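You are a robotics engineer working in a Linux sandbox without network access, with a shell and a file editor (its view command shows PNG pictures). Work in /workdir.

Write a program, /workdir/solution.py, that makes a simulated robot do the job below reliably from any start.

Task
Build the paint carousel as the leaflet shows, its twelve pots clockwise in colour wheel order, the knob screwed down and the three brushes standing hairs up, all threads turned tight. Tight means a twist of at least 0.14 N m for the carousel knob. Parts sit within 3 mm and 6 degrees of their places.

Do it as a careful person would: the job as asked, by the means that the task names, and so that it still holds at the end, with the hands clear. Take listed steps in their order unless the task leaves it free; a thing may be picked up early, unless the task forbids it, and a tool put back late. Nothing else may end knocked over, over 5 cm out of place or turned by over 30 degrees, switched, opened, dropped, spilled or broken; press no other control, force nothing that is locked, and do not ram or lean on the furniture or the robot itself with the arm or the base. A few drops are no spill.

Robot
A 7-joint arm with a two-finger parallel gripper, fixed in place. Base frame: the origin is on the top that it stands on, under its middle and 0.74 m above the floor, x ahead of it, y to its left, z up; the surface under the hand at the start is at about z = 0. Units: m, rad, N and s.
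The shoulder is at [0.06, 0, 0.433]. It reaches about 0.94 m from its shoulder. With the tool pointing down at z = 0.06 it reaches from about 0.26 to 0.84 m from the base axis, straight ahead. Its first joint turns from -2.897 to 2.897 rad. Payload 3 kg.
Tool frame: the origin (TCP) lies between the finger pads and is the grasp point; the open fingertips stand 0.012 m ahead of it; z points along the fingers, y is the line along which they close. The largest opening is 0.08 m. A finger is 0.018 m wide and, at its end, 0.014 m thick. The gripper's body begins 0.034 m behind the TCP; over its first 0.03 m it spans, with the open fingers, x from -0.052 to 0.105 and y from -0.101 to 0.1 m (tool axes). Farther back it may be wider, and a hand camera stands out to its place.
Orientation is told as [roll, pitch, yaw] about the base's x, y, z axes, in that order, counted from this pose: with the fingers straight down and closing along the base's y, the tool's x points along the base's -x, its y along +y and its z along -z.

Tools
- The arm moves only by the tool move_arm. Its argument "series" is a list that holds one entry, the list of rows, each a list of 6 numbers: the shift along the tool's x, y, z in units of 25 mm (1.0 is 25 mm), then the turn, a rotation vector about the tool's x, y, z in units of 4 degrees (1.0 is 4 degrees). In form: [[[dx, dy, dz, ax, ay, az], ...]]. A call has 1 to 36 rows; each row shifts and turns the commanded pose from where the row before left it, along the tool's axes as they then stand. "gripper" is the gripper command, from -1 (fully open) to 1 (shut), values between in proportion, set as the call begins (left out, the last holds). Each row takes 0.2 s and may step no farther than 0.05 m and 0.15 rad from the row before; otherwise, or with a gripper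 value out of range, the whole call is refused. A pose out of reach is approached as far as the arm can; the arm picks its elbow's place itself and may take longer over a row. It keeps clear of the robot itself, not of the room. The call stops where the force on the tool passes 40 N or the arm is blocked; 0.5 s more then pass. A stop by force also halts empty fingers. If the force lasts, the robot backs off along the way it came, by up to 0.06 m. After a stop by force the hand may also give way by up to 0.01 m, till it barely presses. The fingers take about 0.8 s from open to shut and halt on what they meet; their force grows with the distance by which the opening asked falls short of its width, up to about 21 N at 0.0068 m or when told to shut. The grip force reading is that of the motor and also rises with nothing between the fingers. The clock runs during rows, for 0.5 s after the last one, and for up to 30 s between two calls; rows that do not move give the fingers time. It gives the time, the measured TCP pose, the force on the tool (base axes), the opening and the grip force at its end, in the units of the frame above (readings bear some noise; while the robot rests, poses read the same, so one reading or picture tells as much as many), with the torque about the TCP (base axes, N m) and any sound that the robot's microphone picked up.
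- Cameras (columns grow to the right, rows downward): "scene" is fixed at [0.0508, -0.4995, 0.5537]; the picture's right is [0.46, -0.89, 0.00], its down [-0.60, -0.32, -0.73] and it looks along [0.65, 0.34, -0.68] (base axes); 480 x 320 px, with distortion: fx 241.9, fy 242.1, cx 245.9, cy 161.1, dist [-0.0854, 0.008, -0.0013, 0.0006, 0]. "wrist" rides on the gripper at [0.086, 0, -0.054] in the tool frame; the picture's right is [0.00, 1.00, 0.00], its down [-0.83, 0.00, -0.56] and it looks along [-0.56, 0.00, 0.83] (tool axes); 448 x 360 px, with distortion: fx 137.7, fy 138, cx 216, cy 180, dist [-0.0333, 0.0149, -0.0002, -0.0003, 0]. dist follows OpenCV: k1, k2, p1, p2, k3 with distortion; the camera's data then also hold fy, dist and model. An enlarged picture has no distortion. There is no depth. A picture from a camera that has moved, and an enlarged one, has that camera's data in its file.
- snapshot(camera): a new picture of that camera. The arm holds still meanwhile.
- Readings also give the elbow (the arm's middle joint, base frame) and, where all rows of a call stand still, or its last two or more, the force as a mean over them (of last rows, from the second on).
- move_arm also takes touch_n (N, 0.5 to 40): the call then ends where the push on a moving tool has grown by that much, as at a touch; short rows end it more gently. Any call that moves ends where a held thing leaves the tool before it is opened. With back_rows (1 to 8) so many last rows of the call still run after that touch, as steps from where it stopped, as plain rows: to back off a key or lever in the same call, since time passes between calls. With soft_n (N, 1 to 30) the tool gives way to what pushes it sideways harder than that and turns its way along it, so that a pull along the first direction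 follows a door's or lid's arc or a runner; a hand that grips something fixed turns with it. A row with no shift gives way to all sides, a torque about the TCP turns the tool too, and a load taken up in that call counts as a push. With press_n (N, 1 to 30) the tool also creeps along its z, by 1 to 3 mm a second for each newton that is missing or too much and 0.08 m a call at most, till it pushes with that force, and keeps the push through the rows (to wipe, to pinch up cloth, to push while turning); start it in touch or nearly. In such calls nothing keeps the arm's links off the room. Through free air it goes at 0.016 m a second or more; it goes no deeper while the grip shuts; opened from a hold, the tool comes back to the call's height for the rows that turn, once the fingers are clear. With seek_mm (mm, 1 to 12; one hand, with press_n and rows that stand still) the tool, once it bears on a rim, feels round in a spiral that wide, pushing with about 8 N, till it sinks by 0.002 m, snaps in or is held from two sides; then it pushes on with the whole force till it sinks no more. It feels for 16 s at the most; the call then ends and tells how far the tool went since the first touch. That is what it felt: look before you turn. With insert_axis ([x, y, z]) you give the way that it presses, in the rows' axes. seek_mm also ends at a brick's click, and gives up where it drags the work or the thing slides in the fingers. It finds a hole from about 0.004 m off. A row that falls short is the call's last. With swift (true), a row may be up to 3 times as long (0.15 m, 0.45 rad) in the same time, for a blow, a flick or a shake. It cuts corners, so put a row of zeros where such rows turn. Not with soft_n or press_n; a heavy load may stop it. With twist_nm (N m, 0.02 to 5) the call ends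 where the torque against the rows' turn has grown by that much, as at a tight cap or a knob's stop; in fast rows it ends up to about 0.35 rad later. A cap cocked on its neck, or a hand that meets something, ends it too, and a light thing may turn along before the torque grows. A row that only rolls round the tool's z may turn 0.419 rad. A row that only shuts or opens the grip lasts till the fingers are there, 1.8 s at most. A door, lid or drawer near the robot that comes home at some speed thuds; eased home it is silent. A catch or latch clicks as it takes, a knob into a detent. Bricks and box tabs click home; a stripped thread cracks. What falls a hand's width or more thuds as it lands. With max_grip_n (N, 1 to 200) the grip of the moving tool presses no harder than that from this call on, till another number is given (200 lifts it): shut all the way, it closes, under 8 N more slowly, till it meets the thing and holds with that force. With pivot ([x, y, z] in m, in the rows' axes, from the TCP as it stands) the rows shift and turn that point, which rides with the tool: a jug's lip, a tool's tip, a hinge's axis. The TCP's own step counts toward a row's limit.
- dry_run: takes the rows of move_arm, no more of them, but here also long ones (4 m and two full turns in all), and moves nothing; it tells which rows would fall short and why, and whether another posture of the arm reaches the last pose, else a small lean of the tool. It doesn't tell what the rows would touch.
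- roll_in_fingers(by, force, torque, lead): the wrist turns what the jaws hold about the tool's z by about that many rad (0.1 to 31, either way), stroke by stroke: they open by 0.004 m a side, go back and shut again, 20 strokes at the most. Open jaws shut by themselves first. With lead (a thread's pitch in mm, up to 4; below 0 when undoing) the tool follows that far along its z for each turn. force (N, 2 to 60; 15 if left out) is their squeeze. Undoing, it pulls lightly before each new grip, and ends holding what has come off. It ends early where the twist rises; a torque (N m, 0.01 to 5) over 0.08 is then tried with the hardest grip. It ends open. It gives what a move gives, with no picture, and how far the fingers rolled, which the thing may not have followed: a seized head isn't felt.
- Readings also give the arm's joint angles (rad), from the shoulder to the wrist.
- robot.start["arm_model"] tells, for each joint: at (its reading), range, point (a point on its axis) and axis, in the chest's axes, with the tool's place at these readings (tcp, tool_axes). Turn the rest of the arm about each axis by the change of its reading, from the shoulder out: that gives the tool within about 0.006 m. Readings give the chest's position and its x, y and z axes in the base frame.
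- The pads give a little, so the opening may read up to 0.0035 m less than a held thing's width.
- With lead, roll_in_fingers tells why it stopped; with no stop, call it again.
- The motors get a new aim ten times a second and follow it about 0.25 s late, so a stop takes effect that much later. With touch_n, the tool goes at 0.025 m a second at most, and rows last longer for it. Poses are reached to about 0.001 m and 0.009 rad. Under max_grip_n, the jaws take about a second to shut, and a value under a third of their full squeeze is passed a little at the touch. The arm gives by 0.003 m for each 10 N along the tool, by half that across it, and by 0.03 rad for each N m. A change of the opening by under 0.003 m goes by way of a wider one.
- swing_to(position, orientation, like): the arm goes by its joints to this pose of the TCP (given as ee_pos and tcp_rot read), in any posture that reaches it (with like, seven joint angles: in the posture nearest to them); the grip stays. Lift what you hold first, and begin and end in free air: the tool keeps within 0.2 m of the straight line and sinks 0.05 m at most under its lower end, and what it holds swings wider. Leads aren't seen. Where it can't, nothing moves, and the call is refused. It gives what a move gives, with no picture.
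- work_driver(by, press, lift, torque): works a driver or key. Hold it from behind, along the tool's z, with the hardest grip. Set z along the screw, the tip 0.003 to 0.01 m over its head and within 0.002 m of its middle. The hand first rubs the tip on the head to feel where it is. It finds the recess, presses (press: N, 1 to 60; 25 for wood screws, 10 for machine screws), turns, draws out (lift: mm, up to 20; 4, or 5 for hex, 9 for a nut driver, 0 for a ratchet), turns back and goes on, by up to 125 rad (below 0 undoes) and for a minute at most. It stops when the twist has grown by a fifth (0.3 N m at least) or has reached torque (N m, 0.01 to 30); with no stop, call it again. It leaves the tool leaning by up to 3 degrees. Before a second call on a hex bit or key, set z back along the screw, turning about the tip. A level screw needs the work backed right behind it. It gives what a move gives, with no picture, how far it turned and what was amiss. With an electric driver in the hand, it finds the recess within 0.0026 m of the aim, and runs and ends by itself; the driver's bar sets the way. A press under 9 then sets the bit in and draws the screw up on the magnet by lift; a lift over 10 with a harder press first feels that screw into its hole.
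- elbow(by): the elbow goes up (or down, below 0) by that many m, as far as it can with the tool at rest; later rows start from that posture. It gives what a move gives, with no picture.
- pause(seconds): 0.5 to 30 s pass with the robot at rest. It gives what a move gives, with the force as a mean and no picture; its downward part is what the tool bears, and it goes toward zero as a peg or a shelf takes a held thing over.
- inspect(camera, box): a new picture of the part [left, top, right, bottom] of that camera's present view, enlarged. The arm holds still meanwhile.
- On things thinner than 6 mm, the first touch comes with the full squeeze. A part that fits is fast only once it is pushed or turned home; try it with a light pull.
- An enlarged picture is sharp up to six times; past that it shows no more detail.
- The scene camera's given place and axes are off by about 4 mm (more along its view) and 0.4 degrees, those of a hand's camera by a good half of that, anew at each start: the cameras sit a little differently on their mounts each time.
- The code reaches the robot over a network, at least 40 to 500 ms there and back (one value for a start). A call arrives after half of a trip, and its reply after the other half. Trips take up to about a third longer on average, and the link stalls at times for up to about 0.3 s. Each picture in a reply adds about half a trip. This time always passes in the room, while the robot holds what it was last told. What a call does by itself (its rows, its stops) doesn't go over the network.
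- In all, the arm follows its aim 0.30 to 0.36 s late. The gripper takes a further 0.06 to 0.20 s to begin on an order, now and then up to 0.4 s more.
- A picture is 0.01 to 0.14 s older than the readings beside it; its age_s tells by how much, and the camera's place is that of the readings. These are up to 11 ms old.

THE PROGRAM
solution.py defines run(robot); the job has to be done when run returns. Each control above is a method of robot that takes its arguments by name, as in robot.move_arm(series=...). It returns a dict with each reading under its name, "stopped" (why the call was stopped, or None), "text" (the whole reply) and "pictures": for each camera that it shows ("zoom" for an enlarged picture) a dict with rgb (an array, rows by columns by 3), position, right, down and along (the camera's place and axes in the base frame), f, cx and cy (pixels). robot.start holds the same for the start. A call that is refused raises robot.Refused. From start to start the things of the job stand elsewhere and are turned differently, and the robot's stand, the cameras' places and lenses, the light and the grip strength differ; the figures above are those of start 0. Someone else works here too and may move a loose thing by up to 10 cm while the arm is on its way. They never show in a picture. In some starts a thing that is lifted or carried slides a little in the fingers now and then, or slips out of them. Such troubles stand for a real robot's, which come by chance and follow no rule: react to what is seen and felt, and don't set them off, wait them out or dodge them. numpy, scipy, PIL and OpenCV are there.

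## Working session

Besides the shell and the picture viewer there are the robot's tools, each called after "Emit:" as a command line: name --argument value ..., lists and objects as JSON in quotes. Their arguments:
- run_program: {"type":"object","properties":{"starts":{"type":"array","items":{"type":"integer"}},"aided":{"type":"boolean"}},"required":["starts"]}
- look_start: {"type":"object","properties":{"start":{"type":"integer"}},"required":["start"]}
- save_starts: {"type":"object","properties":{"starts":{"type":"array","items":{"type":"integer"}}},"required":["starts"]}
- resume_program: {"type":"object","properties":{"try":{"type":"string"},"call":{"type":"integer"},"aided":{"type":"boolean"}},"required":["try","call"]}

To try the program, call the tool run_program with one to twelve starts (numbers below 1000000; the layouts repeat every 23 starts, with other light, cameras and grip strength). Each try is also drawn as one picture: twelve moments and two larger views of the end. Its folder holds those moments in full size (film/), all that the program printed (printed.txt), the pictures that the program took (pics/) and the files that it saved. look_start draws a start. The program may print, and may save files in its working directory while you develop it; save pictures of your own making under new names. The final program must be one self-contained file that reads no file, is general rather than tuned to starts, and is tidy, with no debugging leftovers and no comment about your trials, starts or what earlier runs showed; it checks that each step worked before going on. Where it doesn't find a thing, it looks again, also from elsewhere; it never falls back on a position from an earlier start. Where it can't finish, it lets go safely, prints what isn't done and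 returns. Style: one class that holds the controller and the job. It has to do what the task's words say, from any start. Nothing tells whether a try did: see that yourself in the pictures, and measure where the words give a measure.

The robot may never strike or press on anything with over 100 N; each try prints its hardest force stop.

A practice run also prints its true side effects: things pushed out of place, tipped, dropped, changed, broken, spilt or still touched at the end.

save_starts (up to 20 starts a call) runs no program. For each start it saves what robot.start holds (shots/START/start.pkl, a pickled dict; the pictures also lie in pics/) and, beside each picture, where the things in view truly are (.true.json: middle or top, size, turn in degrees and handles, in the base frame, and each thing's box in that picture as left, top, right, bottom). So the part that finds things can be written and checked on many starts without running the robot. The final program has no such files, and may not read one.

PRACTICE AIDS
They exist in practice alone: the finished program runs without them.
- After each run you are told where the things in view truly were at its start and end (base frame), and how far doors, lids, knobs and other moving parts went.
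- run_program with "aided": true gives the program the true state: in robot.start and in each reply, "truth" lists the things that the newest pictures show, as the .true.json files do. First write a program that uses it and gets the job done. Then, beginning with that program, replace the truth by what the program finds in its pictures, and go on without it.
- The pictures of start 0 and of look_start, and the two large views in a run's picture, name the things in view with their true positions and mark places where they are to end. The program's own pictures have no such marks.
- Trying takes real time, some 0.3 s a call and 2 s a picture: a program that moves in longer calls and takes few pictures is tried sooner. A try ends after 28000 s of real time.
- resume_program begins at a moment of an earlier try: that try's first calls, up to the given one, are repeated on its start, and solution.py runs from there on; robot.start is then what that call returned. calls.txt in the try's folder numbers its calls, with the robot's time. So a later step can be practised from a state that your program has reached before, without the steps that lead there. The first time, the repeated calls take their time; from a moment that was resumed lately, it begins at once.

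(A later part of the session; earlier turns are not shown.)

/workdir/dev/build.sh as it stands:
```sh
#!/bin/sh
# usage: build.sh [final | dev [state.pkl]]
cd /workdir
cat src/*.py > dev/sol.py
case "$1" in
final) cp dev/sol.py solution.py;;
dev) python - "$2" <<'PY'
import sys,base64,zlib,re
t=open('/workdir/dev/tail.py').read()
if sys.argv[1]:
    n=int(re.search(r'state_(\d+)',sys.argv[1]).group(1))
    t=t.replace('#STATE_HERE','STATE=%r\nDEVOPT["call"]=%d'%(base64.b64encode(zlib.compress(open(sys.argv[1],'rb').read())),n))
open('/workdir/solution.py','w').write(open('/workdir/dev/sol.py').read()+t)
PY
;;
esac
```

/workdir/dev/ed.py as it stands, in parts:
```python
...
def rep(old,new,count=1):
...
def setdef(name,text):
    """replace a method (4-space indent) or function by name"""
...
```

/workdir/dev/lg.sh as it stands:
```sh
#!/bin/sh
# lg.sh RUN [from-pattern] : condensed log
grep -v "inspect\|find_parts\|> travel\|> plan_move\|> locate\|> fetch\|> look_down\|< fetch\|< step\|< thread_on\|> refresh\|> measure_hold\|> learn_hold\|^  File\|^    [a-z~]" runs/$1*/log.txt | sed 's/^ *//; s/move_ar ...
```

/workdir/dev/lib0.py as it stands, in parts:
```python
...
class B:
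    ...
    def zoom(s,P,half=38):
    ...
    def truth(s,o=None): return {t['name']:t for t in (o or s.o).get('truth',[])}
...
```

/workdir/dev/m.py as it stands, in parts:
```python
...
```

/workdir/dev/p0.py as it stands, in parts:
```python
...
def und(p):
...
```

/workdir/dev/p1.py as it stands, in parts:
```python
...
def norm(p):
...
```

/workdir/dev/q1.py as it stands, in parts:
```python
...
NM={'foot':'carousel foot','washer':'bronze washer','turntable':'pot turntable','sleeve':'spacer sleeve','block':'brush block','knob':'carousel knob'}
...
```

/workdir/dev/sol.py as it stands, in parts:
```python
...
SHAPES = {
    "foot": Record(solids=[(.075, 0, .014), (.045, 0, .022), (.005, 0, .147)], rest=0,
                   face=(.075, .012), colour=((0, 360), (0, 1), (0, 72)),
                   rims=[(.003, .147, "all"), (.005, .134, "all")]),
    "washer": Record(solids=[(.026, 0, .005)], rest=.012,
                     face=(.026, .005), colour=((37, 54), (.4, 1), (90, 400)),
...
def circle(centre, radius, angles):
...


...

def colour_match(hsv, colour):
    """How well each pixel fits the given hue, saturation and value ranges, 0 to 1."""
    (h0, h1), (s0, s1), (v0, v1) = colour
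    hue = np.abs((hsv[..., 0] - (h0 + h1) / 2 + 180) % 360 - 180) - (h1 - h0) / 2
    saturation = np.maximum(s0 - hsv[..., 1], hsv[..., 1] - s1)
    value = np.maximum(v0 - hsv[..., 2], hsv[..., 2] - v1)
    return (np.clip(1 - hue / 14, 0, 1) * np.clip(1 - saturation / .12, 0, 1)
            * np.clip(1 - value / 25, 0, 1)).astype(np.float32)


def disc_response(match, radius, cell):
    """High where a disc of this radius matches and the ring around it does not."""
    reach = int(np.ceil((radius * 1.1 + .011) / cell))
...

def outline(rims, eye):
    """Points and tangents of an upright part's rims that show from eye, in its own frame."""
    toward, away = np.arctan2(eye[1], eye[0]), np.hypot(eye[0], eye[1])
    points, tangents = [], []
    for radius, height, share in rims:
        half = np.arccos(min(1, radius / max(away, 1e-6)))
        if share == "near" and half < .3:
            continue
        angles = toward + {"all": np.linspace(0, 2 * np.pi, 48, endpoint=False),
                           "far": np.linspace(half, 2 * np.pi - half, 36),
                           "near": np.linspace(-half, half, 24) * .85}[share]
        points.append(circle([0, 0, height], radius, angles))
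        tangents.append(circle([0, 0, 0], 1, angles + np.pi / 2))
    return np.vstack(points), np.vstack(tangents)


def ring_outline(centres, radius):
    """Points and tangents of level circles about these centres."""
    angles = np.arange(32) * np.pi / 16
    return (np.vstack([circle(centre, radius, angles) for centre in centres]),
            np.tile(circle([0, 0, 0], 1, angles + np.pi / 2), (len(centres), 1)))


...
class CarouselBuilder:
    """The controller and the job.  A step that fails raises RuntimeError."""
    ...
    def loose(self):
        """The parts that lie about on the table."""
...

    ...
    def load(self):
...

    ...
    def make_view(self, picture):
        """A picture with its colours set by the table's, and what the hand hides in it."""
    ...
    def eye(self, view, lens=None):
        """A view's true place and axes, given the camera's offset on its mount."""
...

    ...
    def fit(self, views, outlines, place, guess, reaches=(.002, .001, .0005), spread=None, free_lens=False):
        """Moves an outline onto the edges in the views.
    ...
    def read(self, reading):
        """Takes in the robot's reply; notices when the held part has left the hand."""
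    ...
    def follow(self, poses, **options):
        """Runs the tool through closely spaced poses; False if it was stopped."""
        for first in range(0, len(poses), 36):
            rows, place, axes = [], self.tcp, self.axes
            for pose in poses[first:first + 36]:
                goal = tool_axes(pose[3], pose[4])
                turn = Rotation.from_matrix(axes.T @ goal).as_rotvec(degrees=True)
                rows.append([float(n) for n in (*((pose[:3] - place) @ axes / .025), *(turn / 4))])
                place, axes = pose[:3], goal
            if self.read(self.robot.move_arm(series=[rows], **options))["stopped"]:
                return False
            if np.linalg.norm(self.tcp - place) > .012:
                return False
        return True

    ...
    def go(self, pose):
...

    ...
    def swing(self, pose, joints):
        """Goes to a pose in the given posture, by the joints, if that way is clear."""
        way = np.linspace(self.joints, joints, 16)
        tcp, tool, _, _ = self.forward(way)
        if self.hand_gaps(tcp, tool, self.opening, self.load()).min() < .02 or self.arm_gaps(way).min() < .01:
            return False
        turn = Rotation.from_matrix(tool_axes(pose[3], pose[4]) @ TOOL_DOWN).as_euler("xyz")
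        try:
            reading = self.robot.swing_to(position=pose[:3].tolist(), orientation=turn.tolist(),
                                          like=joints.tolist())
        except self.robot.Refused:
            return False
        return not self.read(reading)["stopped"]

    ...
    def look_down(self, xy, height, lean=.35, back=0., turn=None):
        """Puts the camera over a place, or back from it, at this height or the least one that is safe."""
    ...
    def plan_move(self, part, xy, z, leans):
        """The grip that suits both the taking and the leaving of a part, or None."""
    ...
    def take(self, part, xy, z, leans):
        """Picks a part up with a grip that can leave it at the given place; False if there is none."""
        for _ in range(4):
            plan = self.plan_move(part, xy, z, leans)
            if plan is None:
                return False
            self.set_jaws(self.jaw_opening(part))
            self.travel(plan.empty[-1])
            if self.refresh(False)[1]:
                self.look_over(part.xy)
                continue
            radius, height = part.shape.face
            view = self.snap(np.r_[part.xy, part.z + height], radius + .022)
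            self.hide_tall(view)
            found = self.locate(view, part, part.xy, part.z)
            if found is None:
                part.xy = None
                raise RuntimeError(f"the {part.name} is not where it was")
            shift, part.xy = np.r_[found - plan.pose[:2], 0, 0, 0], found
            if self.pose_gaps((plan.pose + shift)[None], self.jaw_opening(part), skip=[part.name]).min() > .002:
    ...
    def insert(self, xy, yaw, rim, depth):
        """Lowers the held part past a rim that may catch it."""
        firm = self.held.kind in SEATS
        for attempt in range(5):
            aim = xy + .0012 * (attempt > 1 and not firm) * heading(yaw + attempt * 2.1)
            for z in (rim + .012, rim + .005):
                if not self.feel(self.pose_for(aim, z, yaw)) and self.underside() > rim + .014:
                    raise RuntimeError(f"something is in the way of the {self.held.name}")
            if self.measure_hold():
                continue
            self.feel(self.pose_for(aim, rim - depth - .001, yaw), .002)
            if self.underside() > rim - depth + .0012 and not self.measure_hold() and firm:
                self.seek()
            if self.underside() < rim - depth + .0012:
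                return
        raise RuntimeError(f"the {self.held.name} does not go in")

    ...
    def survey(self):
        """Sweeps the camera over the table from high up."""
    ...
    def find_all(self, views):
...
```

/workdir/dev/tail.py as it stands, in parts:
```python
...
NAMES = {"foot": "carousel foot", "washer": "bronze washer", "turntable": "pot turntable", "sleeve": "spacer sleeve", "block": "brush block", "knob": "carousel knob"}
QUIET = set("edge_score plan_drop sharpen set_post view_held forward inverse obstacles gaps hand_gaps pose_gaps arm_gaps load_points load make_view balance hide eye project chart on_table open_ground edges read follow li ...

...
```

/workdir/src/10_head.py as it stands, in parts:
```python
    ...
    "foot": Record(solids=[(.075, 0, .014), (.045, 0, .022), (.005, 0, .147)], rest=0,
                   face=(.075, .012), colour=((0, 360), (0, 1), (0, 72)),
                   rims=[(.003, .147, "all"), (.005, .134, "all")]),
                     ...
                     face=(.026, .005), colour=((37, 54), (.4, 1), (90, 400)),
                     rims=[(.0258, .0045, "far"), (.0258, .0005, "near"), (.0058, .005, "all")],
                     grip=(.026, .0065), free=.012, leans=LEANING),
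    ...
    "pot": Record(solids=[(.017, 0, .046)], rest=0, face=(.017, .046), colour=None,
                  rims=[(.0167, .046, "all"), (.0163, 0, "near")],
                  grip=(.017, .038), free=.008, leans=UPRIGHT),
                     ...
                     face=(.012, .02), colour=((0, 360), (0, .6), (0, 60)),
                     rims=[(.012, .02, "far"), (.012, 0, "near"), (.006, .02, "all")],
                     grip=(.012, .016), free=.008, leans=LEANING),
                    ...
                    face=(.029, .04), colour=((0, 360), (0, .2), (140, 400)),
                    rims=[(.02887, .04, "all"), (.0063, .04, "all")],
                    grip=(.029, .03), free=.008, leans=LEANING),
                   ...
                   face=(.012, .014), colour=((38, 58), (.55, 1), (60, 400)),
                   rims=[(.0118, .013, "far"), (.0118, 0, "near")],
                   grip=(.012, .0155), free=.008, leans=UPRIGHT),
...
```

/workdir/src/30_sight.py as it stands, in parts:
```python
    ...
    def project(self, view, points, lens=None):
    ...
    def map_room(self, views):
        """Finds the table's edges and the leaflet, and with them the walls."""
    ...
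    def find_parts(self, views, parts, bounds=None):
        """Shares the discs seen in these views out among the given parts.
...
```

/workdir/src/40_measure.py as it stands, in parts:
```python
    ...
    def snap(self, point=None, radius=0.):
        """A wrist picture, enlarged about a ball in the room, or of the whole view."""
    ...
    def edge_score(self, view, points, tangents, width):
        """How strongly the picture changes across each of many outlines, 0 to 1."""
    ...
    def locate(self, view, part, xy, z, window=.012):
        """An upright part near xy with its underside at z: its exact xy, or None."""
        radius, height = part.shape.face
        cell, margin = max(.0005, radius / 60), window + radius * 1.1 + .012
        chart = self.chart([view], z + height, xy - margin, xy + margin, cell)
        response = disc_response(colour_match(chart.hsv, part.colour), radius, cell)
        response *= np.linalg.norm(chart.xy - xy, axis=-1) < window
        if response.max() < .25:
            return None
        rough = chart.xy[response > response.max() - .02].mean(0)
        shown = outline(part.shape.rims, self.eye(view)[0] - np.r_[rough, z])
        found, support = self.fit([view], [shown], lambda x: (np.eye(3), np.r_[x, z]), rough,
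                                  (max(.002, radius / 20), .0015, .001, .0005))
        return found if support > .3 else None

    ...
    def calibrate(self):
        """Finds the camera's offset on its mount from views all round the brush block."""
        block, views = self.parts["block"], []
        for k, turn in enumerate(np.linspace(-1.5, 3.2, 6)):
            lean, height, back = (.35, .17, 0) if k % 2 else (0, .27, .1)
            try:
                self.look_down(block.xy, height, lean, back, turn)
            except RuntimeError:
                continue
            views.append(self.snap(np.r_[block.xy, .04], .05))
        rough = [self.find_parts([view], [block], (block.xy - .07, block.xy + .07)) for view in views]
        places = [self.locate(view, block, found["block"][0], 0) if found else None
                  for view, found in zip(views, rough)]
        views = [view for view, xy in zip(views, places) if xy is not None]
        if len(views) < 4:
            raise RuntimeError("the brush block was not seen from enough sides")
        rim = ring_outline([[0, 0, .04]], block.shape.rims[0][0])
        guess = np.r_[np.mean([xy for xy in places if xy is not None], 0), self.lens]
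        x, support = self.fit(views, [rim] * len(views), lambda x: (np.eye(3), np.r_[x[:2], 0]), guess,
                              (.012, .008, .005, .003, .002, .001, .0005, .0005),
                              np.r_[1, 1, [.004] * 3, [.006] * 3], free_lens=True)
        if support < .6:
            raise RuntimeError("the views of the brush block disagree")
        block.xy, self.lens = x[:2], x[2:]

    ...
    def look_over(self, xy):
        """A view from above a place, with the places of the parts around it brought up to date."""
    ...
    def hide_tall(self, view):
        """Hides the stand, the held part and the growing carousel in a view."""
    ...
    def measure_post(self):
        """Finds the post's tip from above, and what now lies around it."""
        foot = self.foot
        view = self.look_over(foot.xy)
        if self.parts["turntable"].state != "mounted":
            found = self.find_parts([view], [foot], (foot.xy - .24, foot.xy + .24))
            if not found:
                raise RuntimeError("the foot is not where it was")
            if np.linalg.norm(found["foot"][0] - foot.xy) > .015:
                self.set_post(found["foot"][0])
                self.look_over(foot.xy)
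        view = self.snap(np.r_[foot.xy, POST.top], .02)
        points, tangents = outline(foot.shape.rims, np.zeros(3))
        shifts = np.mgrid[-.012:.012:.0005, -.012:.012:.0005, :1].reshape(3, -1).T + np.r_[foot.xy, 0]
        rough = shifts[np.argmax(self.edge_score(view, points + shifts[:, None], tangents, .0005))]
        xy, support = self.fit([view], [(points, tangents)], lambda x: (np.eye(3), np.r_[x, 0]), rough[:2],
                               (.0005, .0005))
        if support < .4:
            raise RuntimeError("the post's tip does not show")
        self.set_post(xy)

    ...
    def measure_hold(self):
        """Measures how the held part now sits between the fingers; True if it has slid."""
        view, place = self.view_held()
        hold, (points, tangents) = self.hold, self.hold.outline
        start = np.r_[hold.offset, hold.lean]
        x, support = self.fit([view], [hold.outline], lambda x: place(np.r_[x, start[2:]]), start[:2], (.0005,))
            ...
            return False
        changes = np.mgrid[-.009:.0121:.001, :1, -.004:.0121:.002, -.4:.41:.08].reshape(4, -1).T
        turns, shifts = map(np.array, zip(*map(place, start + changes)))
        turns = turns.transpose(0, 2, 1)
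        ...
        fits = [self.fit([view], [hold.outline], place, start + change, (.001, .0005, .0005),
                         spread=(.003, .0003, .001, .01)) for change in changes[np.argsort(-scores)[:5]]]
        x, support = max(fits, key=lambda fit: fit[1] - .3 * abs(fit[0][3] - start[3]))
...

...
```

View /workdir/view/m.png

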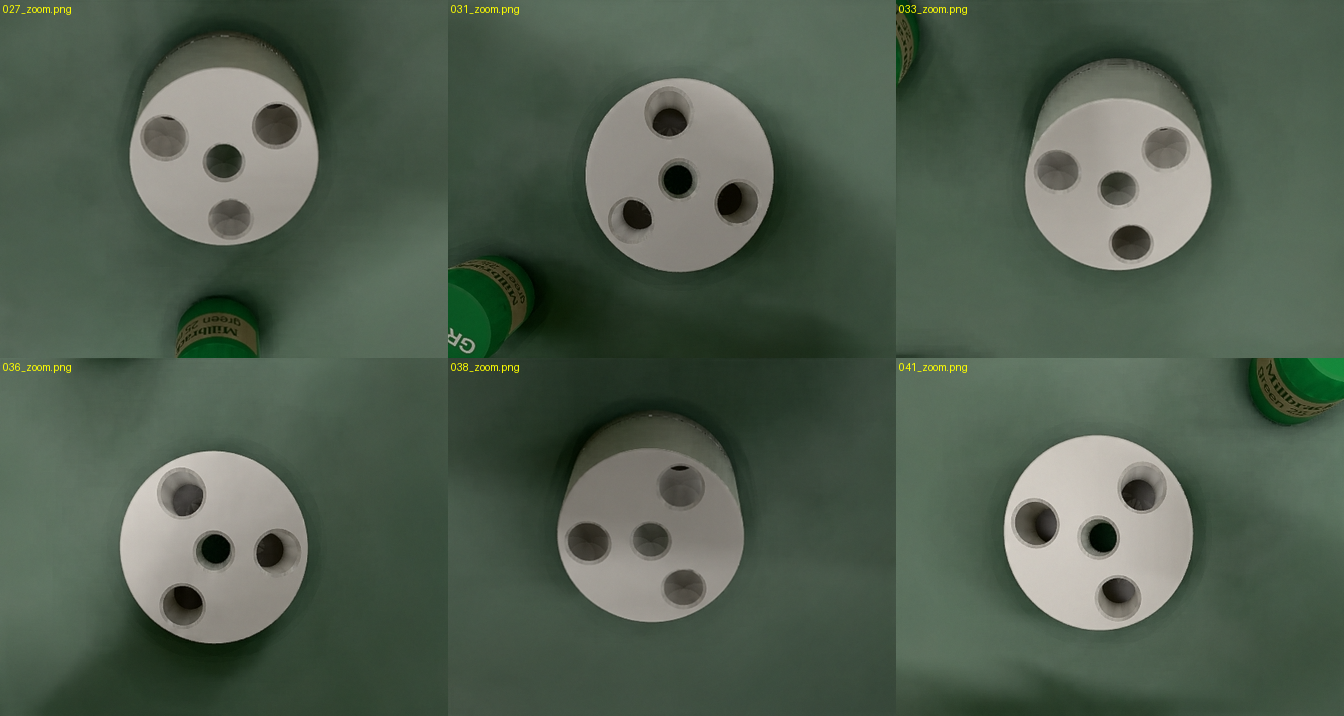

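```bash
cd /workdir; cat runs/022_start10/pics/041_zoom.json; cat > dev/off.py <<'EOF'
import sys,glob,json,pickle,numpy as np,cv2
sys.path.insert(0,'/workdir/dev')
import sol
from sol import *
from m import mont
from types import SimpleNamespace as NS
np.set_printoptions(precision=4,suppress=True,linewidth=200)
def pic(f):
    j=json.load(open(f[:-4]+'.json')); j['rgb']=cv2.imread(f)[...,::-1].copy(); return j
def fresh(s):
    st=pickle.load(open(f'/workdir/shots/{s}/start.pkl','rb')); return sol.CarouselBuilder(NS(start=st))
def state(f):
    c=CarouselBuilder.__new__(CarouselBuilder); c.__dict__.update(pickle.load(open(f,'rb')))
    for p in c.parts.values(): p.shape=SHAPES[p.kind]
    return c
def zooms(run): return sorted(glob.glob(glob.glob(f'/workdir/runs/{run}*')[0]+'/pics/*zoom.png'),key=lambda f:int(f.split('/')[-1].split('_')[0]))
EOF
cat > dev/a1.py <<'EOF'
from off import *
for run in ('020','022'):
    c=fresh(10); Z=zooms(run); c.make_view(pic(Z[0])); V=[c.make_view(pic(f)) for f in Z[15:21]]
    rim=ring_outline([[0,0,.04]],.02887)
    x,s=c.fit(V,[rim]*6,lambda x:(np.eye(3),np.r_[x[:2],0]),np.r_[.277,.329,np.zeros(6)],(.012,.008,.005,.003,.002,.001,.0005,.0005),np.r_[1,1,[.004]*3,[.006]*3],free_lens=True)
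    print(x,s); c.lens=x[2:]
    for v in V:
        y,s=c.fit([v],[rim],lambda x:(np.eye(3),x),np.r_[x[:2],0],(.001,.0005))
        d=(y-np.r_[x[:2],0]); print(d*1e3, v.axes@d*1e3,round(s,2),v.f,v.position)
EOF
python dev/a1.py
```

```text
{"position": [0.2783, 0.3245, 0.1718], "right": [0.3306, -0.9437, 0.007], "down": [-0.9162, -0.3192, 0.2424], "along": [-0.2265, -0.0865, -0.9701], "f": 437.0, "cx": 228.5, "cy": 290.2, "age_s": 0.029}[ 0.2771  0.329   0.0019  0.0007 -0.006   0.0053 -0.0031  0.0006] 0.75
[0.2085 0.0884 0.3753] [ 0.1803  0.3247 -0.2328] 0.91 816.3 [0.1928 0.3743 0.2703]
[-0.3243 -0.1356  0.2246] [ 0.0287 -0.2852 -0.303 ] 1.0 431.4 [0.2796 0.3243 0.1708]
[ 0.0676 -0.0767  0.0601] [-0.0748 -0.0237 -0.0889] 0.97 817.2 [0.2698 0.225  0.2714]
[-0.1682  0.0489 -0.0349] [0.1037 0.1287 0.0676] 1.0 433.7 [0.2797 0.3251 0.1704]
[ 0.1246 -0.0241  0.034 ] [ 0.0348 -0.0818 -0.0967] 0.91 816.3 [0.378  0.3328 0.2713]
[ 0.007   0.1131 -0.1274] [-0.1051 -0.0729  0.1126] 0.97 435.5 [0.2797 0.3227 0.1706]
[ 0.277   0.329   0.002   0.0009 -0.0058  0.0053 -0.0029 -0.0003] 0.375
[ 0.5859 -0.11    0.3916] [ 0.1938  0.6865 -0.0041] 0.91 816.3 [0.1922 0.375  0.2705]
[-0.0128 -0.0169  0.052 ] [-0.0094 -0.0059 -0.055 ] 0.94 431.4 [0.2788 0.3256 0.1708]
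[ 0.0148 -0.0097 -0.0753] [-0.0157 -0.0494  0.0574] 0.97 818.5 [0.2688 0.224  0.2691]
[-0.0205  0.0234 -0.1195] [0.0015 0.0013 0.1234] 0.97 437.0 [0.2786 0.3255 0.1714]
[-0.018   0.0009  0.0089] [-0.0024  0.0198  0.0027] 0.97 816.3 [0.3788 0.3333 0.2698]
[ 0.0115  0.0123 -0.0219] [-0.0079 -0.0198  0.0175] 1.0 437.0 [0.2783 0.3245 0.1718]
```

```bash
cd /workdir; python - <<'EOF'
import sys; sys.path.insert(0,'dev')
from ed import *
rep('''        for first in range(0, len(poses), 36):
            rows, place, axes = [], self.tcp, self.axes
            for pose in poses[first:first + 36]:''','''        for first in range(0, len(poses), 35):
            rows, place, axes = [], self.tcp, self.axes
            for pose in poses[first:first + 35]:''')
rep("self.robot.move_arm(series=[rows], **options)","self.robot.move_arm(series=[rows + [[0.] * 6]], **options)")
rep('''        return not self.read(reading)["stopped"]''','''        self.read(self.robot.pause(seconds=.5))
        return not reading["stopped"]''')
rep('(.0063, .04, "all")','(.0058, .04, "all")')
EOF
sh dev/build.sh dev
```

```text
(no output)
```

Emit:
run_program --starts '[10]' --aided true

```text
start 10: the program ran to its end; ended at 105 s after 75 calls; force stops 0; side effects: none; picture: runs/023_start10/film.png
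truly, at the start (base frame, m): carousel foot middle [0.383, 0.489, 0.074], turned -12.0 degrees; bronze washer middle [0.237, 0.478, 0.014], turned -71.0 degrees; pot turntable middle [0.3, 0.784, 0.024], turned 20.0 degrees; red paint pot middle [0.21, 0.104, 0.023], turned -41.0 degrees; coral paint pot middle [0.321, -0.018, 0.023], turned -153.0 degrees; orange paint pot middle [0.149, 0.442, 0.023], turned -104.0 degrees; amber paint pot middle [0.62, 0.105, 0.023], turned -163.0 degrees; yellow paint pot middle [0.534, -0.052, 0.023], turned 116.0 degrees; lime paint pot middle [0.341, 0.074, 0.023], turned 94.0 degrees; green paint pot middle [0.354, 0.283, 0.023], turned -97.0 degrees; teal paint pot middle [0.404, 0.014, 0.023], turned 177.0 degrees; blue paint pot middle [0.542, 0.123, 0.023], turned -114.0 degrees; indigo paint pot middle [0.446, -0.048, 0.023], turned -98.0 degrees; violet paint pot middle [0.108, 0.382, 0.023], turned -138.0 degrees; magenta paint pot middle [0.428, 0.246, 0.023], turned 82.0 degrees; spacer sleeve middle [0.066, 0.502, 0.01], turned -168.0 degrees
truly, at the end (base frame, m): carousel foot middle [0.383, 0.489, 0.074], turned -12.0 degrees; bronze washer middle [0.383, 0.489, 0.025], turned -112.0 degrees; pot turntable middle [0.3, 0.784, 0.024], turned 20.0 degrees; red paint pot middle [0.21, 0.104, 0.023], turned -41.0 degrees; coral paint pot middle [0.321, -0.018, 0.023], turned -153.0 degrees; orange paint pot middle [0.149, 0.442, 0.023], turned -104.0 degrees; amber paint pot middle [0.62, 0.105, 0.023], turned -163.0 degrees; lime paint pot middle [0.341, 0.074, 0.023], turned 94.0 degrees; green paint pot middle [0.354, 0.283, 0.023], turned -97.0 degrees; blue paint pot middle [0.542, 0.123, 0.023],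 turned -114.0 degrees; violet paint pot middle [0.108, 0.382, 0.023], turned -138.0 degrees; magenta paint pot middle [0.428, 0.246, 0.023], turned 82.0 degrees; spacer sleeve middle [0.066, 0.502, 0.01], turned -168.0 degrees; brush block middle [0.278, 0.329, 0.02], turned 97.0 degrees; carousel knob middle [0.172, 0.547, 0.01], turned -5.0 degrees; washer peg middle [0.236, 0.478, 0.01], turned -71.0 degrees
081, in take
    raise RuntimeError(f"the {part.name} is not where it was")
RuntimeError: the green is not where it was
```

```bash
cd /workdir; sh dev/lg.sh 023 "> step" 170 | head -230
```

```text
> step washer
> thread_on washer
> measure_post
> look_over [0.382 0.488]
#39 t=50 rows=9 {} [0.3232, 0.4684, 0.2189] F [-0.1, 0.4, 0.6] w 0.0797 0.1  
fit locate [0.4269 0.2534] support 0.36
< locate [0.4269 0.2534]  TRUE@40 {'centre': [0.428, 0.246, 0.023], 'yaw': 82.0, 'tilt': 0, 'foot_top_z': [0.0, 0.046]} 
fit locate [0.073 0.503] support 0.37
< locate [0.073 0.503]  TRUE@40 {'centre': [0.066, 0.502, 0.01], 'yaw': -168.0, 'tilt': 0, 'foot_top_z': [0.0, 0.02]} 
< refresh [view,True]  
< look_over view  
fit measure_post [0.3827 0.4884] support 0.98
< measure_post  [0.3827 0.4884] TRUE@41 {'centre': [0.383, 0.489, 0.074], 'yaw': -12.0, 'tilt': 0, 'foot_top_z': [0.0, 0.147]} 
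> take washer [0.3827 0.4884] 0.0220 [0.7200,0.8500,0.4500,0.2500,0,-0.2500,-0.4500]
< plan_move plan([0.237  0.4781 0.0185 1.7225 0.72  ] cost 0.34 nfull 1 nempty 1)  
#42 t=53 rows=3 {gripper:-0.7000} [0.3231, 0.4683, 0.2188] F [0.08, -0.12, -0.23] w 0.0679 0.0  
#43 t=57 rows=18 {} [0.238, 0.4791, 0.0899] F [-0.5, 0.2, 0.2] w 0.0679 0.0  
#44 t=59 rows=2 {} [0.237, 0.4785, 0.0834] F [-1.5, -0.9, -0.1] w 0.0679 0.1  
< refresh [view,False]  
fit locate [0.2361 0.4776] support 0.64
< locate [0.2361 0.4776]  TRUE@46 {'centre': [0.237, 0.478, 0.014], 'yaw': -71.0, 'tilt': 0, 'foot_top_z': [0.012, 0.017]} 
#47 t=60 rows=2 {} [0.2361, 0.4775, 0.0833] F [-0.5, 0.0, -0.4] w 0.0679 0.1  
#48 t=64 rows=8 {touch_n:4.0000} [0.2358, 0.4771, 0.0185] F [0.0, 0.2, 0.0] w 0.0679 0.1  
#49 t=66 rows=3 {gripper:1.0000} [0.2357, 0.4772, 0.0186] F [0.04, -0.14, 0.16] w 0.0508 41.6  
fit learn_hold [-0.0004  0.0004] support 0.67
< learn_hold  hold([-0.0004  0.0004  0.0066] 0.719) TRUE@50 {'centre': [0.236, 0.478, 0.015], 'yaw': -71.0, 'tilt': 0, 'foot_top_z': [0.012, 0.017]} ES
#51 t=67 rows=3 {} [0.2356, 0.4774, 0.0302] F [-0.5, -0.1, -0.7] w 0.0508 40.9  
#52 t=69 rows=3 {} [0.2365, 0.4779, 0.083] F [0.5, -1.4, -0.6] w 0.0508 41.3  
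< take True  
> bring [0.3827 0.4884] 0.0220
#53 t=70 rows=4 {} [0.2363, 0.4776, 0.1662] F [-0.5, 0.1, -1.3] w 0.0508 40.8  
#54 t=73 rows=8 {} [0.3837, 0.4879, 0.1961] F [-0.3, 0.4, -0.4] w 0.0508 40.7  
fit measure_hold [-0.0009  0.0004] support 0.28
fit measure_hold [-0.0021  0.0004  0.0125  0.819 ] support 0.60
fit measure_hold [-0.0024 -0.0001  0.0127  0.8004] support 0.70
fit measure_hold [0.0009 0.     0.0124 1.0172] support 0.77
fit measure_hold [-0.0033  0.0001  0.0106  0.7171] support 0.64
fit measure_hold [-0.0014  0.0001  0.0126  0.8768] support 0.70
< measure_hold True hold([-0.0024 -0.0001  0.0127] 0.800) TRUE@55 {'centre': [0.386, 0.491, 0.19], 'yaw': -111.0, 'tilt': 3, 'foot_top_z': [0.186, 0.194]} ES
#56 t=74 rows=2 {} [0.3817, 0.4887, 0.2014] F [-1.3, -0.7, -0.8] w 0.0508 40.5  
fit measure_hold [-0.0024 -0.0001] support 0.74
< measure_hold False hold([-0.0024 -0.0001  0.0127] 0.800) TRUE@57 {'centre': [0.383, 0.491, 0.195], 'yaw': -111.0, 'tilt': 8, 'foot_top_z': [0.189, 0.202]} ES
< bring plan([0.3827 0.4884 0.0547 1.0568 0.8004] cost 3.13 nfull 1 nempty 1)  
> insert [0.3827 0.4884] 1.0568 0.1470 0.0060
#58 t=77 rows=7 {touch_n:4.0000} [0.3818, 0.486, 0.1711] F [-1.5, -0.2, -0.8] w 0.0508 40.6  
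#59 t=78 rows=3 {touch_n:4.0000} [0.3821, 0.4868, 0.1651] F [0.0, 0.6, -1.5] w 0.0508 41.3  
fit measure_hold [-0.0024 -0.0002] support 0.74
< measure_hold False hold([-0.0024 -0.0001  0.0127] 0.800) TRUE@60 {'centre': [0.383, 0.489, 0.159], 'yaw': -110.0, 'tilt': 8, 'foot_top_z': [0.152, 0.165]} ES
#61 t=81 rows=8 {touch_n:4.0000} [0.3816, 0.4861, 0.1525] F [0.3, -1.1, -1.0] w 0.0508 40.5  
> lower 0.0420 False
#62 t=86 rows=21 {touch_n:6.0000} [0.382, 0.4859, 0.0549] F [0.1, 0.4, -1.8] w 0.0508 40.9  
> release plan([0.3827 0.4884 0.0547 1.0568 0.8004] cost 3.13 nfull 1 nempty 1) [0.3827 0.4884] 0.0220 mounted
#63 t=88 rows=3 {gripper:-0.7000} [0.3821, 0.4859, 0.0549] F [-0.05, 0.12, -0.18] w 0.0678 0.0  
#64 t=89 rows=4 {} [0.3822, 0.4866, 0.0675] F [-1.3, -0.5, -1.0] w 0.0678 0.1  
#65 t=91 rows=6 {} [0.3824, 0.4855, 0.2016] F [-0.7, -0.6, 0.6] w 0.0678 0.1  
> step turntable
> thread_on turntable
> measure_post
> look_over [0.3827 0.4884]
#66 t=93 rows=6 {} [0.417, 0.5405, 0.2201] F [-0.1, -1.0, -0.7] w 0.0678 0.0  
fit locate [0.2877 0.7818] support 0.42
< locate [0.2877 0.7818]  TRUE@67 {'centre': [0.3, 0.784, 0.024], 'yaw': 20.0, 'tilt': 0, 'foot_top_z': [0.0, 0.048]} 
< refresh [view,True]  
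< look_over view  
> look_over [0.3167 0.3324]
#68 t=96 rows=7 {} [0.3548, 0.3812, 0.2191] F [-0.3, -0.5, 0.4] w 0.0678 0.0  
fit locate [0.6142 0.1069] support 0.28
< locate   TRUE@69 {'centre': [0.62, 0.105, 0.023], 'yaw': -163.0, 'tilt': 0, 'foot_top_z': [0.0, 0.046]} 
fit locate [0.3997 0.0275] support 0.25
< locate   TRUE@69 {'centre': [0.404, 0.014, 0.023], 'yaw': 177.0, 'tilt': 0, 'foot_top_z': [0.0, 0.046]} 
< refresh [view,False]  
< look_over view  
fit measure_post [0.3041 0.3266] support 0.45
< measure_post  [0.3041 0.3266] TRUE@70 {'centre': [0.383, 0.489, 0.074], 'yaw': -12.0, 'tilt': 0, 'foot_top_z': [0.0, 0.147]} 
> make_room
> move_aside green
> free_spots green [0.3547 0.2827]
< free_spots [[0.38  0.552],[-0.02   0.332],[-0.02   0.412],[0.06  0.652],[-0.     0.632],[0.04  0.712]]  
> take green [0.38  0.552] 0 [0,0.2500,-0.2500,0.4500,-0.4500,0.7200,0.8500,1.0000]
< plan_move plan([0.3547 0.2827 0.038  2.4054 0.    ] cost 1.00 nfull 3 nempty 1)  
#71 t=99 rows=3 {gripper:-0.1500} [0.3548, 0.3814, 0.219] F [-0.25, 0.05, -0.07] w 0.046 0.2  
#72 t=103 rows=15 {} [0.3537, 0.2828, 0.1145] F [-0.3, 0.4, 0.3] w 0.046 0.0  
#73 t=104 rows=3 {} [0.3557, 0.2836, 0.0805] F [-0.1, 0.2, 0.4] w 0.046 0.1  
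< refresh [view,False]  
fit locate [0.3576 0.2791] support 0.23
< locate   TRUE@75 {'centre': [0.354, 0.283, 0.023], 'yaw': -97.0, 'tilt': 0, 'foot_top_z': [0.0, 0.046]} 
! take RuntimeError('the green is not where it was')
! move_aside RuntimeError('the green is not where it was')
! make_room RuntimeError('the green is not where it was')
! thread_on RuntimeError('the green is not where it was')
! step RuntimeError('the green is not where it was')
! build RuntimeError('the green is not where it was')
Traceback (most recent call last):
~~~^^^^^^^^^^^^^^^^^^^^^^^^^^^^^^^^^^^^^^^^^^^^^^^^^^^^^
~~~~~~~~~^^^^^^^^^^^^^^^^^^^^^^
RuntimeError: the green is not where it was

cpu total 8
```

```bash
cd /workdir; python dev/m.py 4 0.62 runs/023_start10/f00{40,46,50,55,67,69,70,75}*.jpg; cp view/m.png view/m1.png;  python dev/m.py 4 0.9 $(ls runs/023_start10/pics/*zoom.png | tail -5)
```

```text
(no output)
```

View /workdir/view/m1.png

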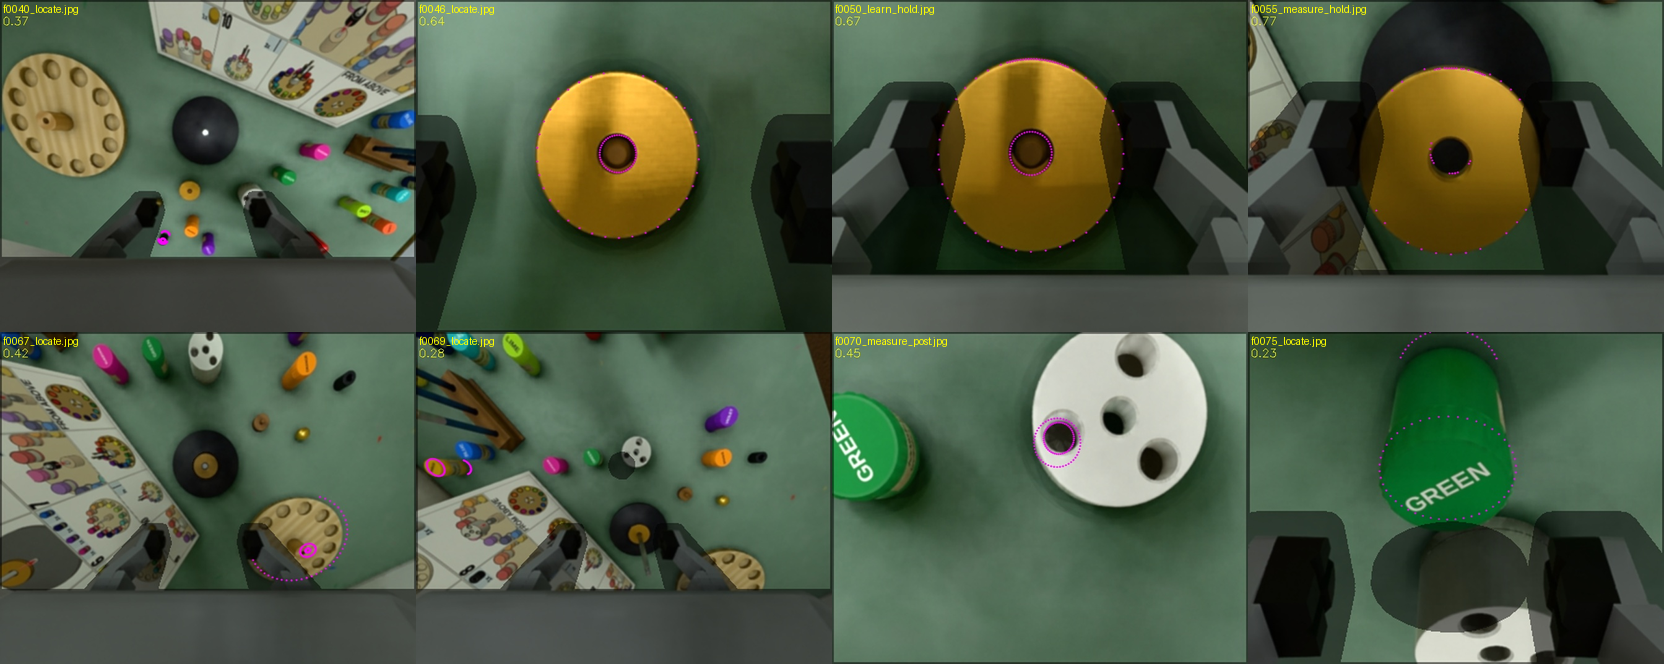

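```bash
cd /workdir; python - <<'EOF'
import sys; sys.path.insert(0,'dev')
from ed import *
setdef('colour_match','''
def colour_match(hsv, colour):
    """How well each pixel fits the given hue, saturation and value ranges, 0 to 1."""
    (h0, h1), (s0, s1), (v0, v1) = colour
    hue = np.abs((hsv[..., 0] - (h0 + h1) / 2 + 180) % 360 - 180) - (h1 - h0) / 2
    if s0 == 0:
        hue = np.minimum(hue, (hsv[..., 1] - .12) * 140)
    saturation = np.maximum(s0 - hsv[..., 1], hsv[..., 1] - s1)
    value = np.maximum(v0 - hsv[..., 2], hsv[..., 2] - v1)
    return (np.clip(1 - hue / 14, 0, 1) * np.clip(1 - saturation / .12, 0, 1)
            * np.clip(1 - value / 25, 0, 1)).astype(np.float32)
''')
rep("face=(.075, .012), colour=((0, 360), (0, 1), (0, 72))","face=(.075, .012), colour=((175, 420), (0, .7), (0, 85))")
setdef('outline','''
def outline(rims, eye):
    """Points and tangents of an upright part's edges that show from eye, in its own frame."""
    toward, away = np.arctan2(eye[1], eye[0]), np.hypot(eye[0], eye[1])
    points, tangents = [], []
    for radius, height, share in rims:
        half = np.arccos(min(1, radius / max(away, 1e-6)))
        if share in ("near", "sides") and half < .3:
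            continue
        if share == "sides":
            points += [circle([0, 0, z], radius, toward + np.array([-half, half])) for z in np.linspace(*height, 12)]
            tangents.append(np.tile([0., 0, 1], (24, 1)))
            continue
        angles = toward + {"all": np.linspace(0, 2 * np.pi, 48, endpoint=False),
                           "far": np.linspace(half, 2 * np.pi - half, 36),
                           "near": np.linspace(-half, half, 24) * .85}[share]
        points.append(circle([0, 0, height], radius, angles))
        tangents.append(circle([0, 0, 0], 1, angles + np.pi / 2))
    return np.vstack(points), np.vstack(tangents)
''')
rep('rims=[(.0167, .046, "all"), (.0163, 0, "near")]','rims=[(.0167, .046, "far"), (.0163, (.004, .032), "sides"), (.016, 0, "near")]')
rep('rims=[(.0258, .0045, "far"), (.0258, .0005, "near"), (.0058, .005, "all")]','rims=[(.0259, .0045, "far"), (.0259, .0005, "near")]')
rep('rims=[(.012, .02, "far"), (.012, 0, "near"), (.006, .02, "all")]','rims=[(.012, .02, "far"), (.012, (.002, .018), "sides"), (.012, 0, "near")]')
rep('rims=[(.02887, .04, "all"), (.0058, .04, "all")]','rims=[(.02887, .04, "all"), (.029, (.004, .036), "sides")]')
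rep('rims=[(.0118, .013, "far"), (.0118, 0, "near")]','rims=[(.0118, .013, "far"), (.0118, (.002, .012), "sides"), (.0118, 0, "near")]')
setdef('locate','''
    def colour_share(self, view, part, places):
        """For each place of a part's underside, how much of its face shows its colour there."""
        radius, height = part.shape.face
        face = np.vstack([circle([0, 0, height], radius * share, np.arange(count) * 2 * np.pi / count)
                          for share, count in ((.5, 8), (.8, 16))])
        pixels = np.float32(self.project(view, places[:, None] + face))
        match = colour_match(cv2.cvtColor(view.rgb, cv2.COLOR_RGB2HSV), part.colour)
        match, visible = (cv2.remap(layer, pixels, None, cv2.INTER_NEAREST) for layer in (match, view.clear))
        return (match * visible).sum(1) / np.maximum(visible.sum(1), 10)

    def locate(self, view, part, xy, z, window=.012):
        """An upright part near xy with its underside at z: its exact xy, or None."""
        points, tangents = outline(part.shape.rims, self.eye(view)[0] - np.r_[xy, z])
        places = np.mgrid[-window:window:25j, -window:window:25j, :1].reshape(3, -1).T + np.r_[xy, z]
        colour = self.colour_share(view, part, places)
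        best = np.argmax(self.edge_score(view, points + places[:, None], tangents, window / 12) * colour)
        if colour[best] < .4:
            return None
        found, support = self.fit([view], [(points, tangents)], lambda x: (np.eye(3), np.r_[x, z]),
                                  places[best, :2], (window / 8, .001, .0005))
        return found if support > .35 else None
''')
setdef('refresh','''
    def refresh(self):
        """Takes in the whole view; returns it and the loose parts that turn out to have been moved."""
        view = self.snap()
        self.hide_tall(view)
        middle, moved = view.position[:2], []
        near = [part for part in self.loose() if part.xy is not None and np.linalg.norm(part.xy - middle) < .4]
        for name, (xy, score) in self.find_parts([view], near, (middle - .3, middle + .3)).items():
            part = self.parts[name]
            if (score > .6 and .015 < np.linalg.norm(xy - part.xy) < .15
                    and self.colour_share(view, part, np.r_[part.xy, part.z][None]) < .3):
                moved.append((part, xy))
        return view, moved
''')
setdef('look_over','''
    def pinpoint(self, part, xy):
        """Looks for a part from above a place; True if it stands there."""
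        self.look_down(xy, .3)
        view = self.snap(np.r_[xy, part.z], part.shape.face[0] + .05)
        self.hide_tall(view)
        found = self.locate(view, part, xy, part.z, .024)
        if found is not None:
            part.xy = found
        return found is not None

    def follow_moves(self):
        """Looks round, and after any part that seems moved; True if the hand went off to do so."""
        moved = self.refresh()[1]
        for part, xy in moved:
            self.pinpoint(part, xy)
        return bool(moved)
''')
rep('''            if self.refresh(False)[1]:
                self.look_over(part.xy)
                continue
''','''            if attempt < 2 and self.follow_moves():
                continue
''')
rep('''        for _ in range(4):
            plan = self.plan_move(''','''        for attempt in range(5):
            plan = self.plan_move(''')
rep('''        view = self.look_over(foot.xy)
        if self.parts["turntable"].state != "mounted":
            found = self.find_parts([view], [foot], (foot.xy - .24, foot.xy + .24))
''','''        self.look_down(foot.xy, .3)
        if self.follow_moves():
            self.look_down(foot.xy, .3)
        if self.parts["turntable"].state != "mounted":
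            found = self.find_parts([self.snap(np.r_[foot.xy, 0], .2)], [foot], (foot.xy - .2, foot.xy + .2))
''')
rep('''                self.look_over(foot.xy)
''','''                self.look_down(foot.xy, .3)
''')
setdef('refresh','')
s=open('src/40_measure.py').read()
open('src/40_measure.py','w').write(s)
setdef('follow_moves','''
    def follow_moves(self):
        """Looks round, and goes after any loose part that seems moved; True if the hand did go."""
        view = self.snap()
        self.hide_tall(view)
        middle, went = view.position[:2], False
        near = [part for part in self.loose() if part.xy is not None and np.linalg.norm(part.xy - middle) < .4]
        for name, (xy, score) in self.find_parts([view], near, (middle - .3, middle + .3)).items():
            part = self.parts[name]
            if (score > .6 and .015 < np.linalg.norm(xy - part.xy) < .15
                    and self.colour_share(view, part, np.r_[part.xy, part.z][None]) < .3):
                self.pinpoint(part, xy)
                went = True
        return went
''')
rep("if support < .4:\n            raise RuntimeError(\"the post's tip","if support < .6:\n            raise RuntimeError(\"the post's tip")
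rep('''        changes = np.mgrid[-.009:.0121:.001, :1, -.004:.0121:.002, -.4:.41:.08].reshape(4, -1).T
''','''        tilt = .4 * (self.held.kind in ("pot", "brush", "turntable"))
        changes = np.mgrid[-.009:.0121:.001, :1, -.004:.0121:.002, -tilt:tilt + .01:.08].reshape(4, -1).T
''')
rep("spread=(.003, .0003, .001, .01)) for change","spread=(.003, .0003, .001, .01 if tilt else 1e-4))\n                for change")
EOF
sed -i 's/^QUIET = set("/QUIET = set("colour_share /' dev/tail.py
sh dev/build.sh dev; grep -n "^$" src/40_measure.py | awk -F: 'p+1==$1{print "double blank",$1} {p=$1}'
cat > dev/a2.py <<'EOF'
# offline: survey perception incl. sharpen on the saved surveys
import sys; sys.path.insert(0,'/workdir/dev')
from q1 import *
for s in range(int(sys.argv[1]),int(sys.argv[2])):
    st=pickle.load(open(f'/workdir/shots/{s}/start.pkl','rb')); c=sol.CarouselBuilder(NS(start=st))
    V=[c.make_view(und(p)) for az,ps in survey(s) for p in ps]
    if s==10: c.lens=np.array([.002,.0009,-.0058,.0053,-.003,0])
    c.map_room(V); c.find_all(V); T=truth(s)
    err={n:(np.linalg.norm(p.xy-T[NM.get(n,n)][:2])*1e3 if p.xy is not None else 999) for n,p in c.parts.items() if NM.get(n,n) in T or p.xy is None}
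    print(s,' '.join('%s:%.0f'%(n[:3],e) for n,e in err.items()))
EOF
python dev/a2.py 0 23
```

```text
double blank 1
0 foo:1 was:0 tur:0 red:1 cor:2 ora:1 amb:1 yel:1 lim:2 gre:2 tea:2 blu:2 ind:2 vio:3 mag:1 sle:0
1 foo:3 was:1 tur:1 red:2 cor:2 ora:1 amb:2 yel:2 lim:2 gre:1 tea:3 blu:2 ind:1 vio:1 mag:2 sle:0
2 foo:2 was:2 tur:3 red:2 cor:1 ora:1 amb:1 yel:1 lim:1 gre:3 tea:1 blu:1 ind:3 vio:2 mag:1 sle:2
3 foo:5 was:3 tur:3 cor:3 ora:3 amb:4 yel:4 lim:2 gre:6 tea:2 blu:3 ind:3 vio:4 mag:5 sle:9 blo:4
4 foo:6 was:4 tur:6 red:2 cor:4 ora:4 amb:4 yel:3 lim:3 gre:5 tea:3 blu:4 ind:4 vio:4 mag:2 sle:3
5 foo:4 was:3 tur:4 red:1 cor:2 ora:2 amb:2 yel:2 lim:2 gre:2 tea:3 blu:3 ind:3 vio:1 mag:2 sle:2
6 foo:3 was:1 tur:5 red:1 cor:1 ora:2 amb:2 yel:1 lim:1 gre:1 tea:1 blu:3 ind:1 vio:2 mag:1 sle:4
7 foo:5 was:2 tur:3 red:3 cor:3 ora:2 amb:4 yel:3 lim:3 gre:4 tea:4 blu:2 ind:4 vio:1 mag:3 sle:2
8 foo:1 was:3 tur:3 red:2 cor:2 ora:3 amb:2 yel:2 lim:2 gre:1 tea:2 blu:3 ind:1 vio:2 mag:2 sle:2
9 foo:3 was:3 tur:3 red:3 cor:0 ora:2 amb:2 yel:2 lim:3 gre:3 tea:3 blu:3 ind:2 vio:3 mag:1 sle:7
10 foo:3 was:1 tur:2 red:1 cor:1 ora:0 amb:1 yel:1 lim:1 gre:1 tea:1 blu:1 ind:1 vio:1 mag:1 sle:1
11 foo:1 was:3 tur:1 red:2 cor:1 ora:1 amb:1 yel:2 lim:1 gre:4 tea:2 ind:3 vio:1 mag:3 sle:2 blo:1
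12 foo:2 was:3 tur:6 red:5 cor:2 amb:2 yel:2 lim:3 gre:2 tea:5 blu:2 ind:2 vio:3 mag:4 sle:3 blo:3
13 foo:6 tur:5 red:8 cor:6 ora:7 amb:7 yel:6 lim:6 gre:6 tea:8 blu:5 ind:8 vio:5 mag:6 blo:5
14 foo:4 was:3 tur:5 red:3 cor:3 ora:3 amb:3 yel:3 lim:3 gre:3 tea:3 blu:3 ind:4 vio:4 mag:3 sle:5
15 foo:4 was:2 tur:2 red:3 cor:2 ora:3 amb:3 yel:3 lim:3 gre:3 tea:3 blu:3 ind:4 vio:3 mag:2 sle:2
16 foo:2 was:3 tur:6 red:1 cor:0 ora:2 amb:0 yel:0 lim:3 gre:1 tea:1 blu:1 ind:1 vio:2 mag:1 sle:3
17 foo:6 was:3 tur:3 red:3 cor:3 ora:2 amb:3 yel:3 lim:3 gre:5 tea:3 blu:2 ind:3 vio:3 mag:2 sle:2
18 foo:5 was:3 tur:4 red:5 cor:4 ora:4 amb:3 yel:4 lim:4 gre:4 tea:4 blu:5 ind:4 mag:5 sle:5 blo:5
19 foo:1 was:4 tur:3 red:8 cor:6 ora:3 amb:4 yel:7 lim:4 gre:4 tea:5 blu:5 ind:4 vio:9 mag:8 sle:2
20 foo:9 was:7 tur:6 red:5 cor:5 ora:5 amb:5 yel:3 lim:6 gre:3 tea:3 blu:6 ind:5 vio:7 mag:4 sle:6
21 foo:4 was:0 tur:3 red:4 cor:3 ora:3 amb:1 yel:2 lim:2 gre:5 tea:2 blu:0 ind:3 vio:1 mag:3 sle:1
22 foo:3 was:3 tur:3 red:6 ora:4 amb:6 yel:5 lim:4 gre:3 tea:6 blu:4 ind:6 vio:5 mag:5 sle:5 blo:3
```

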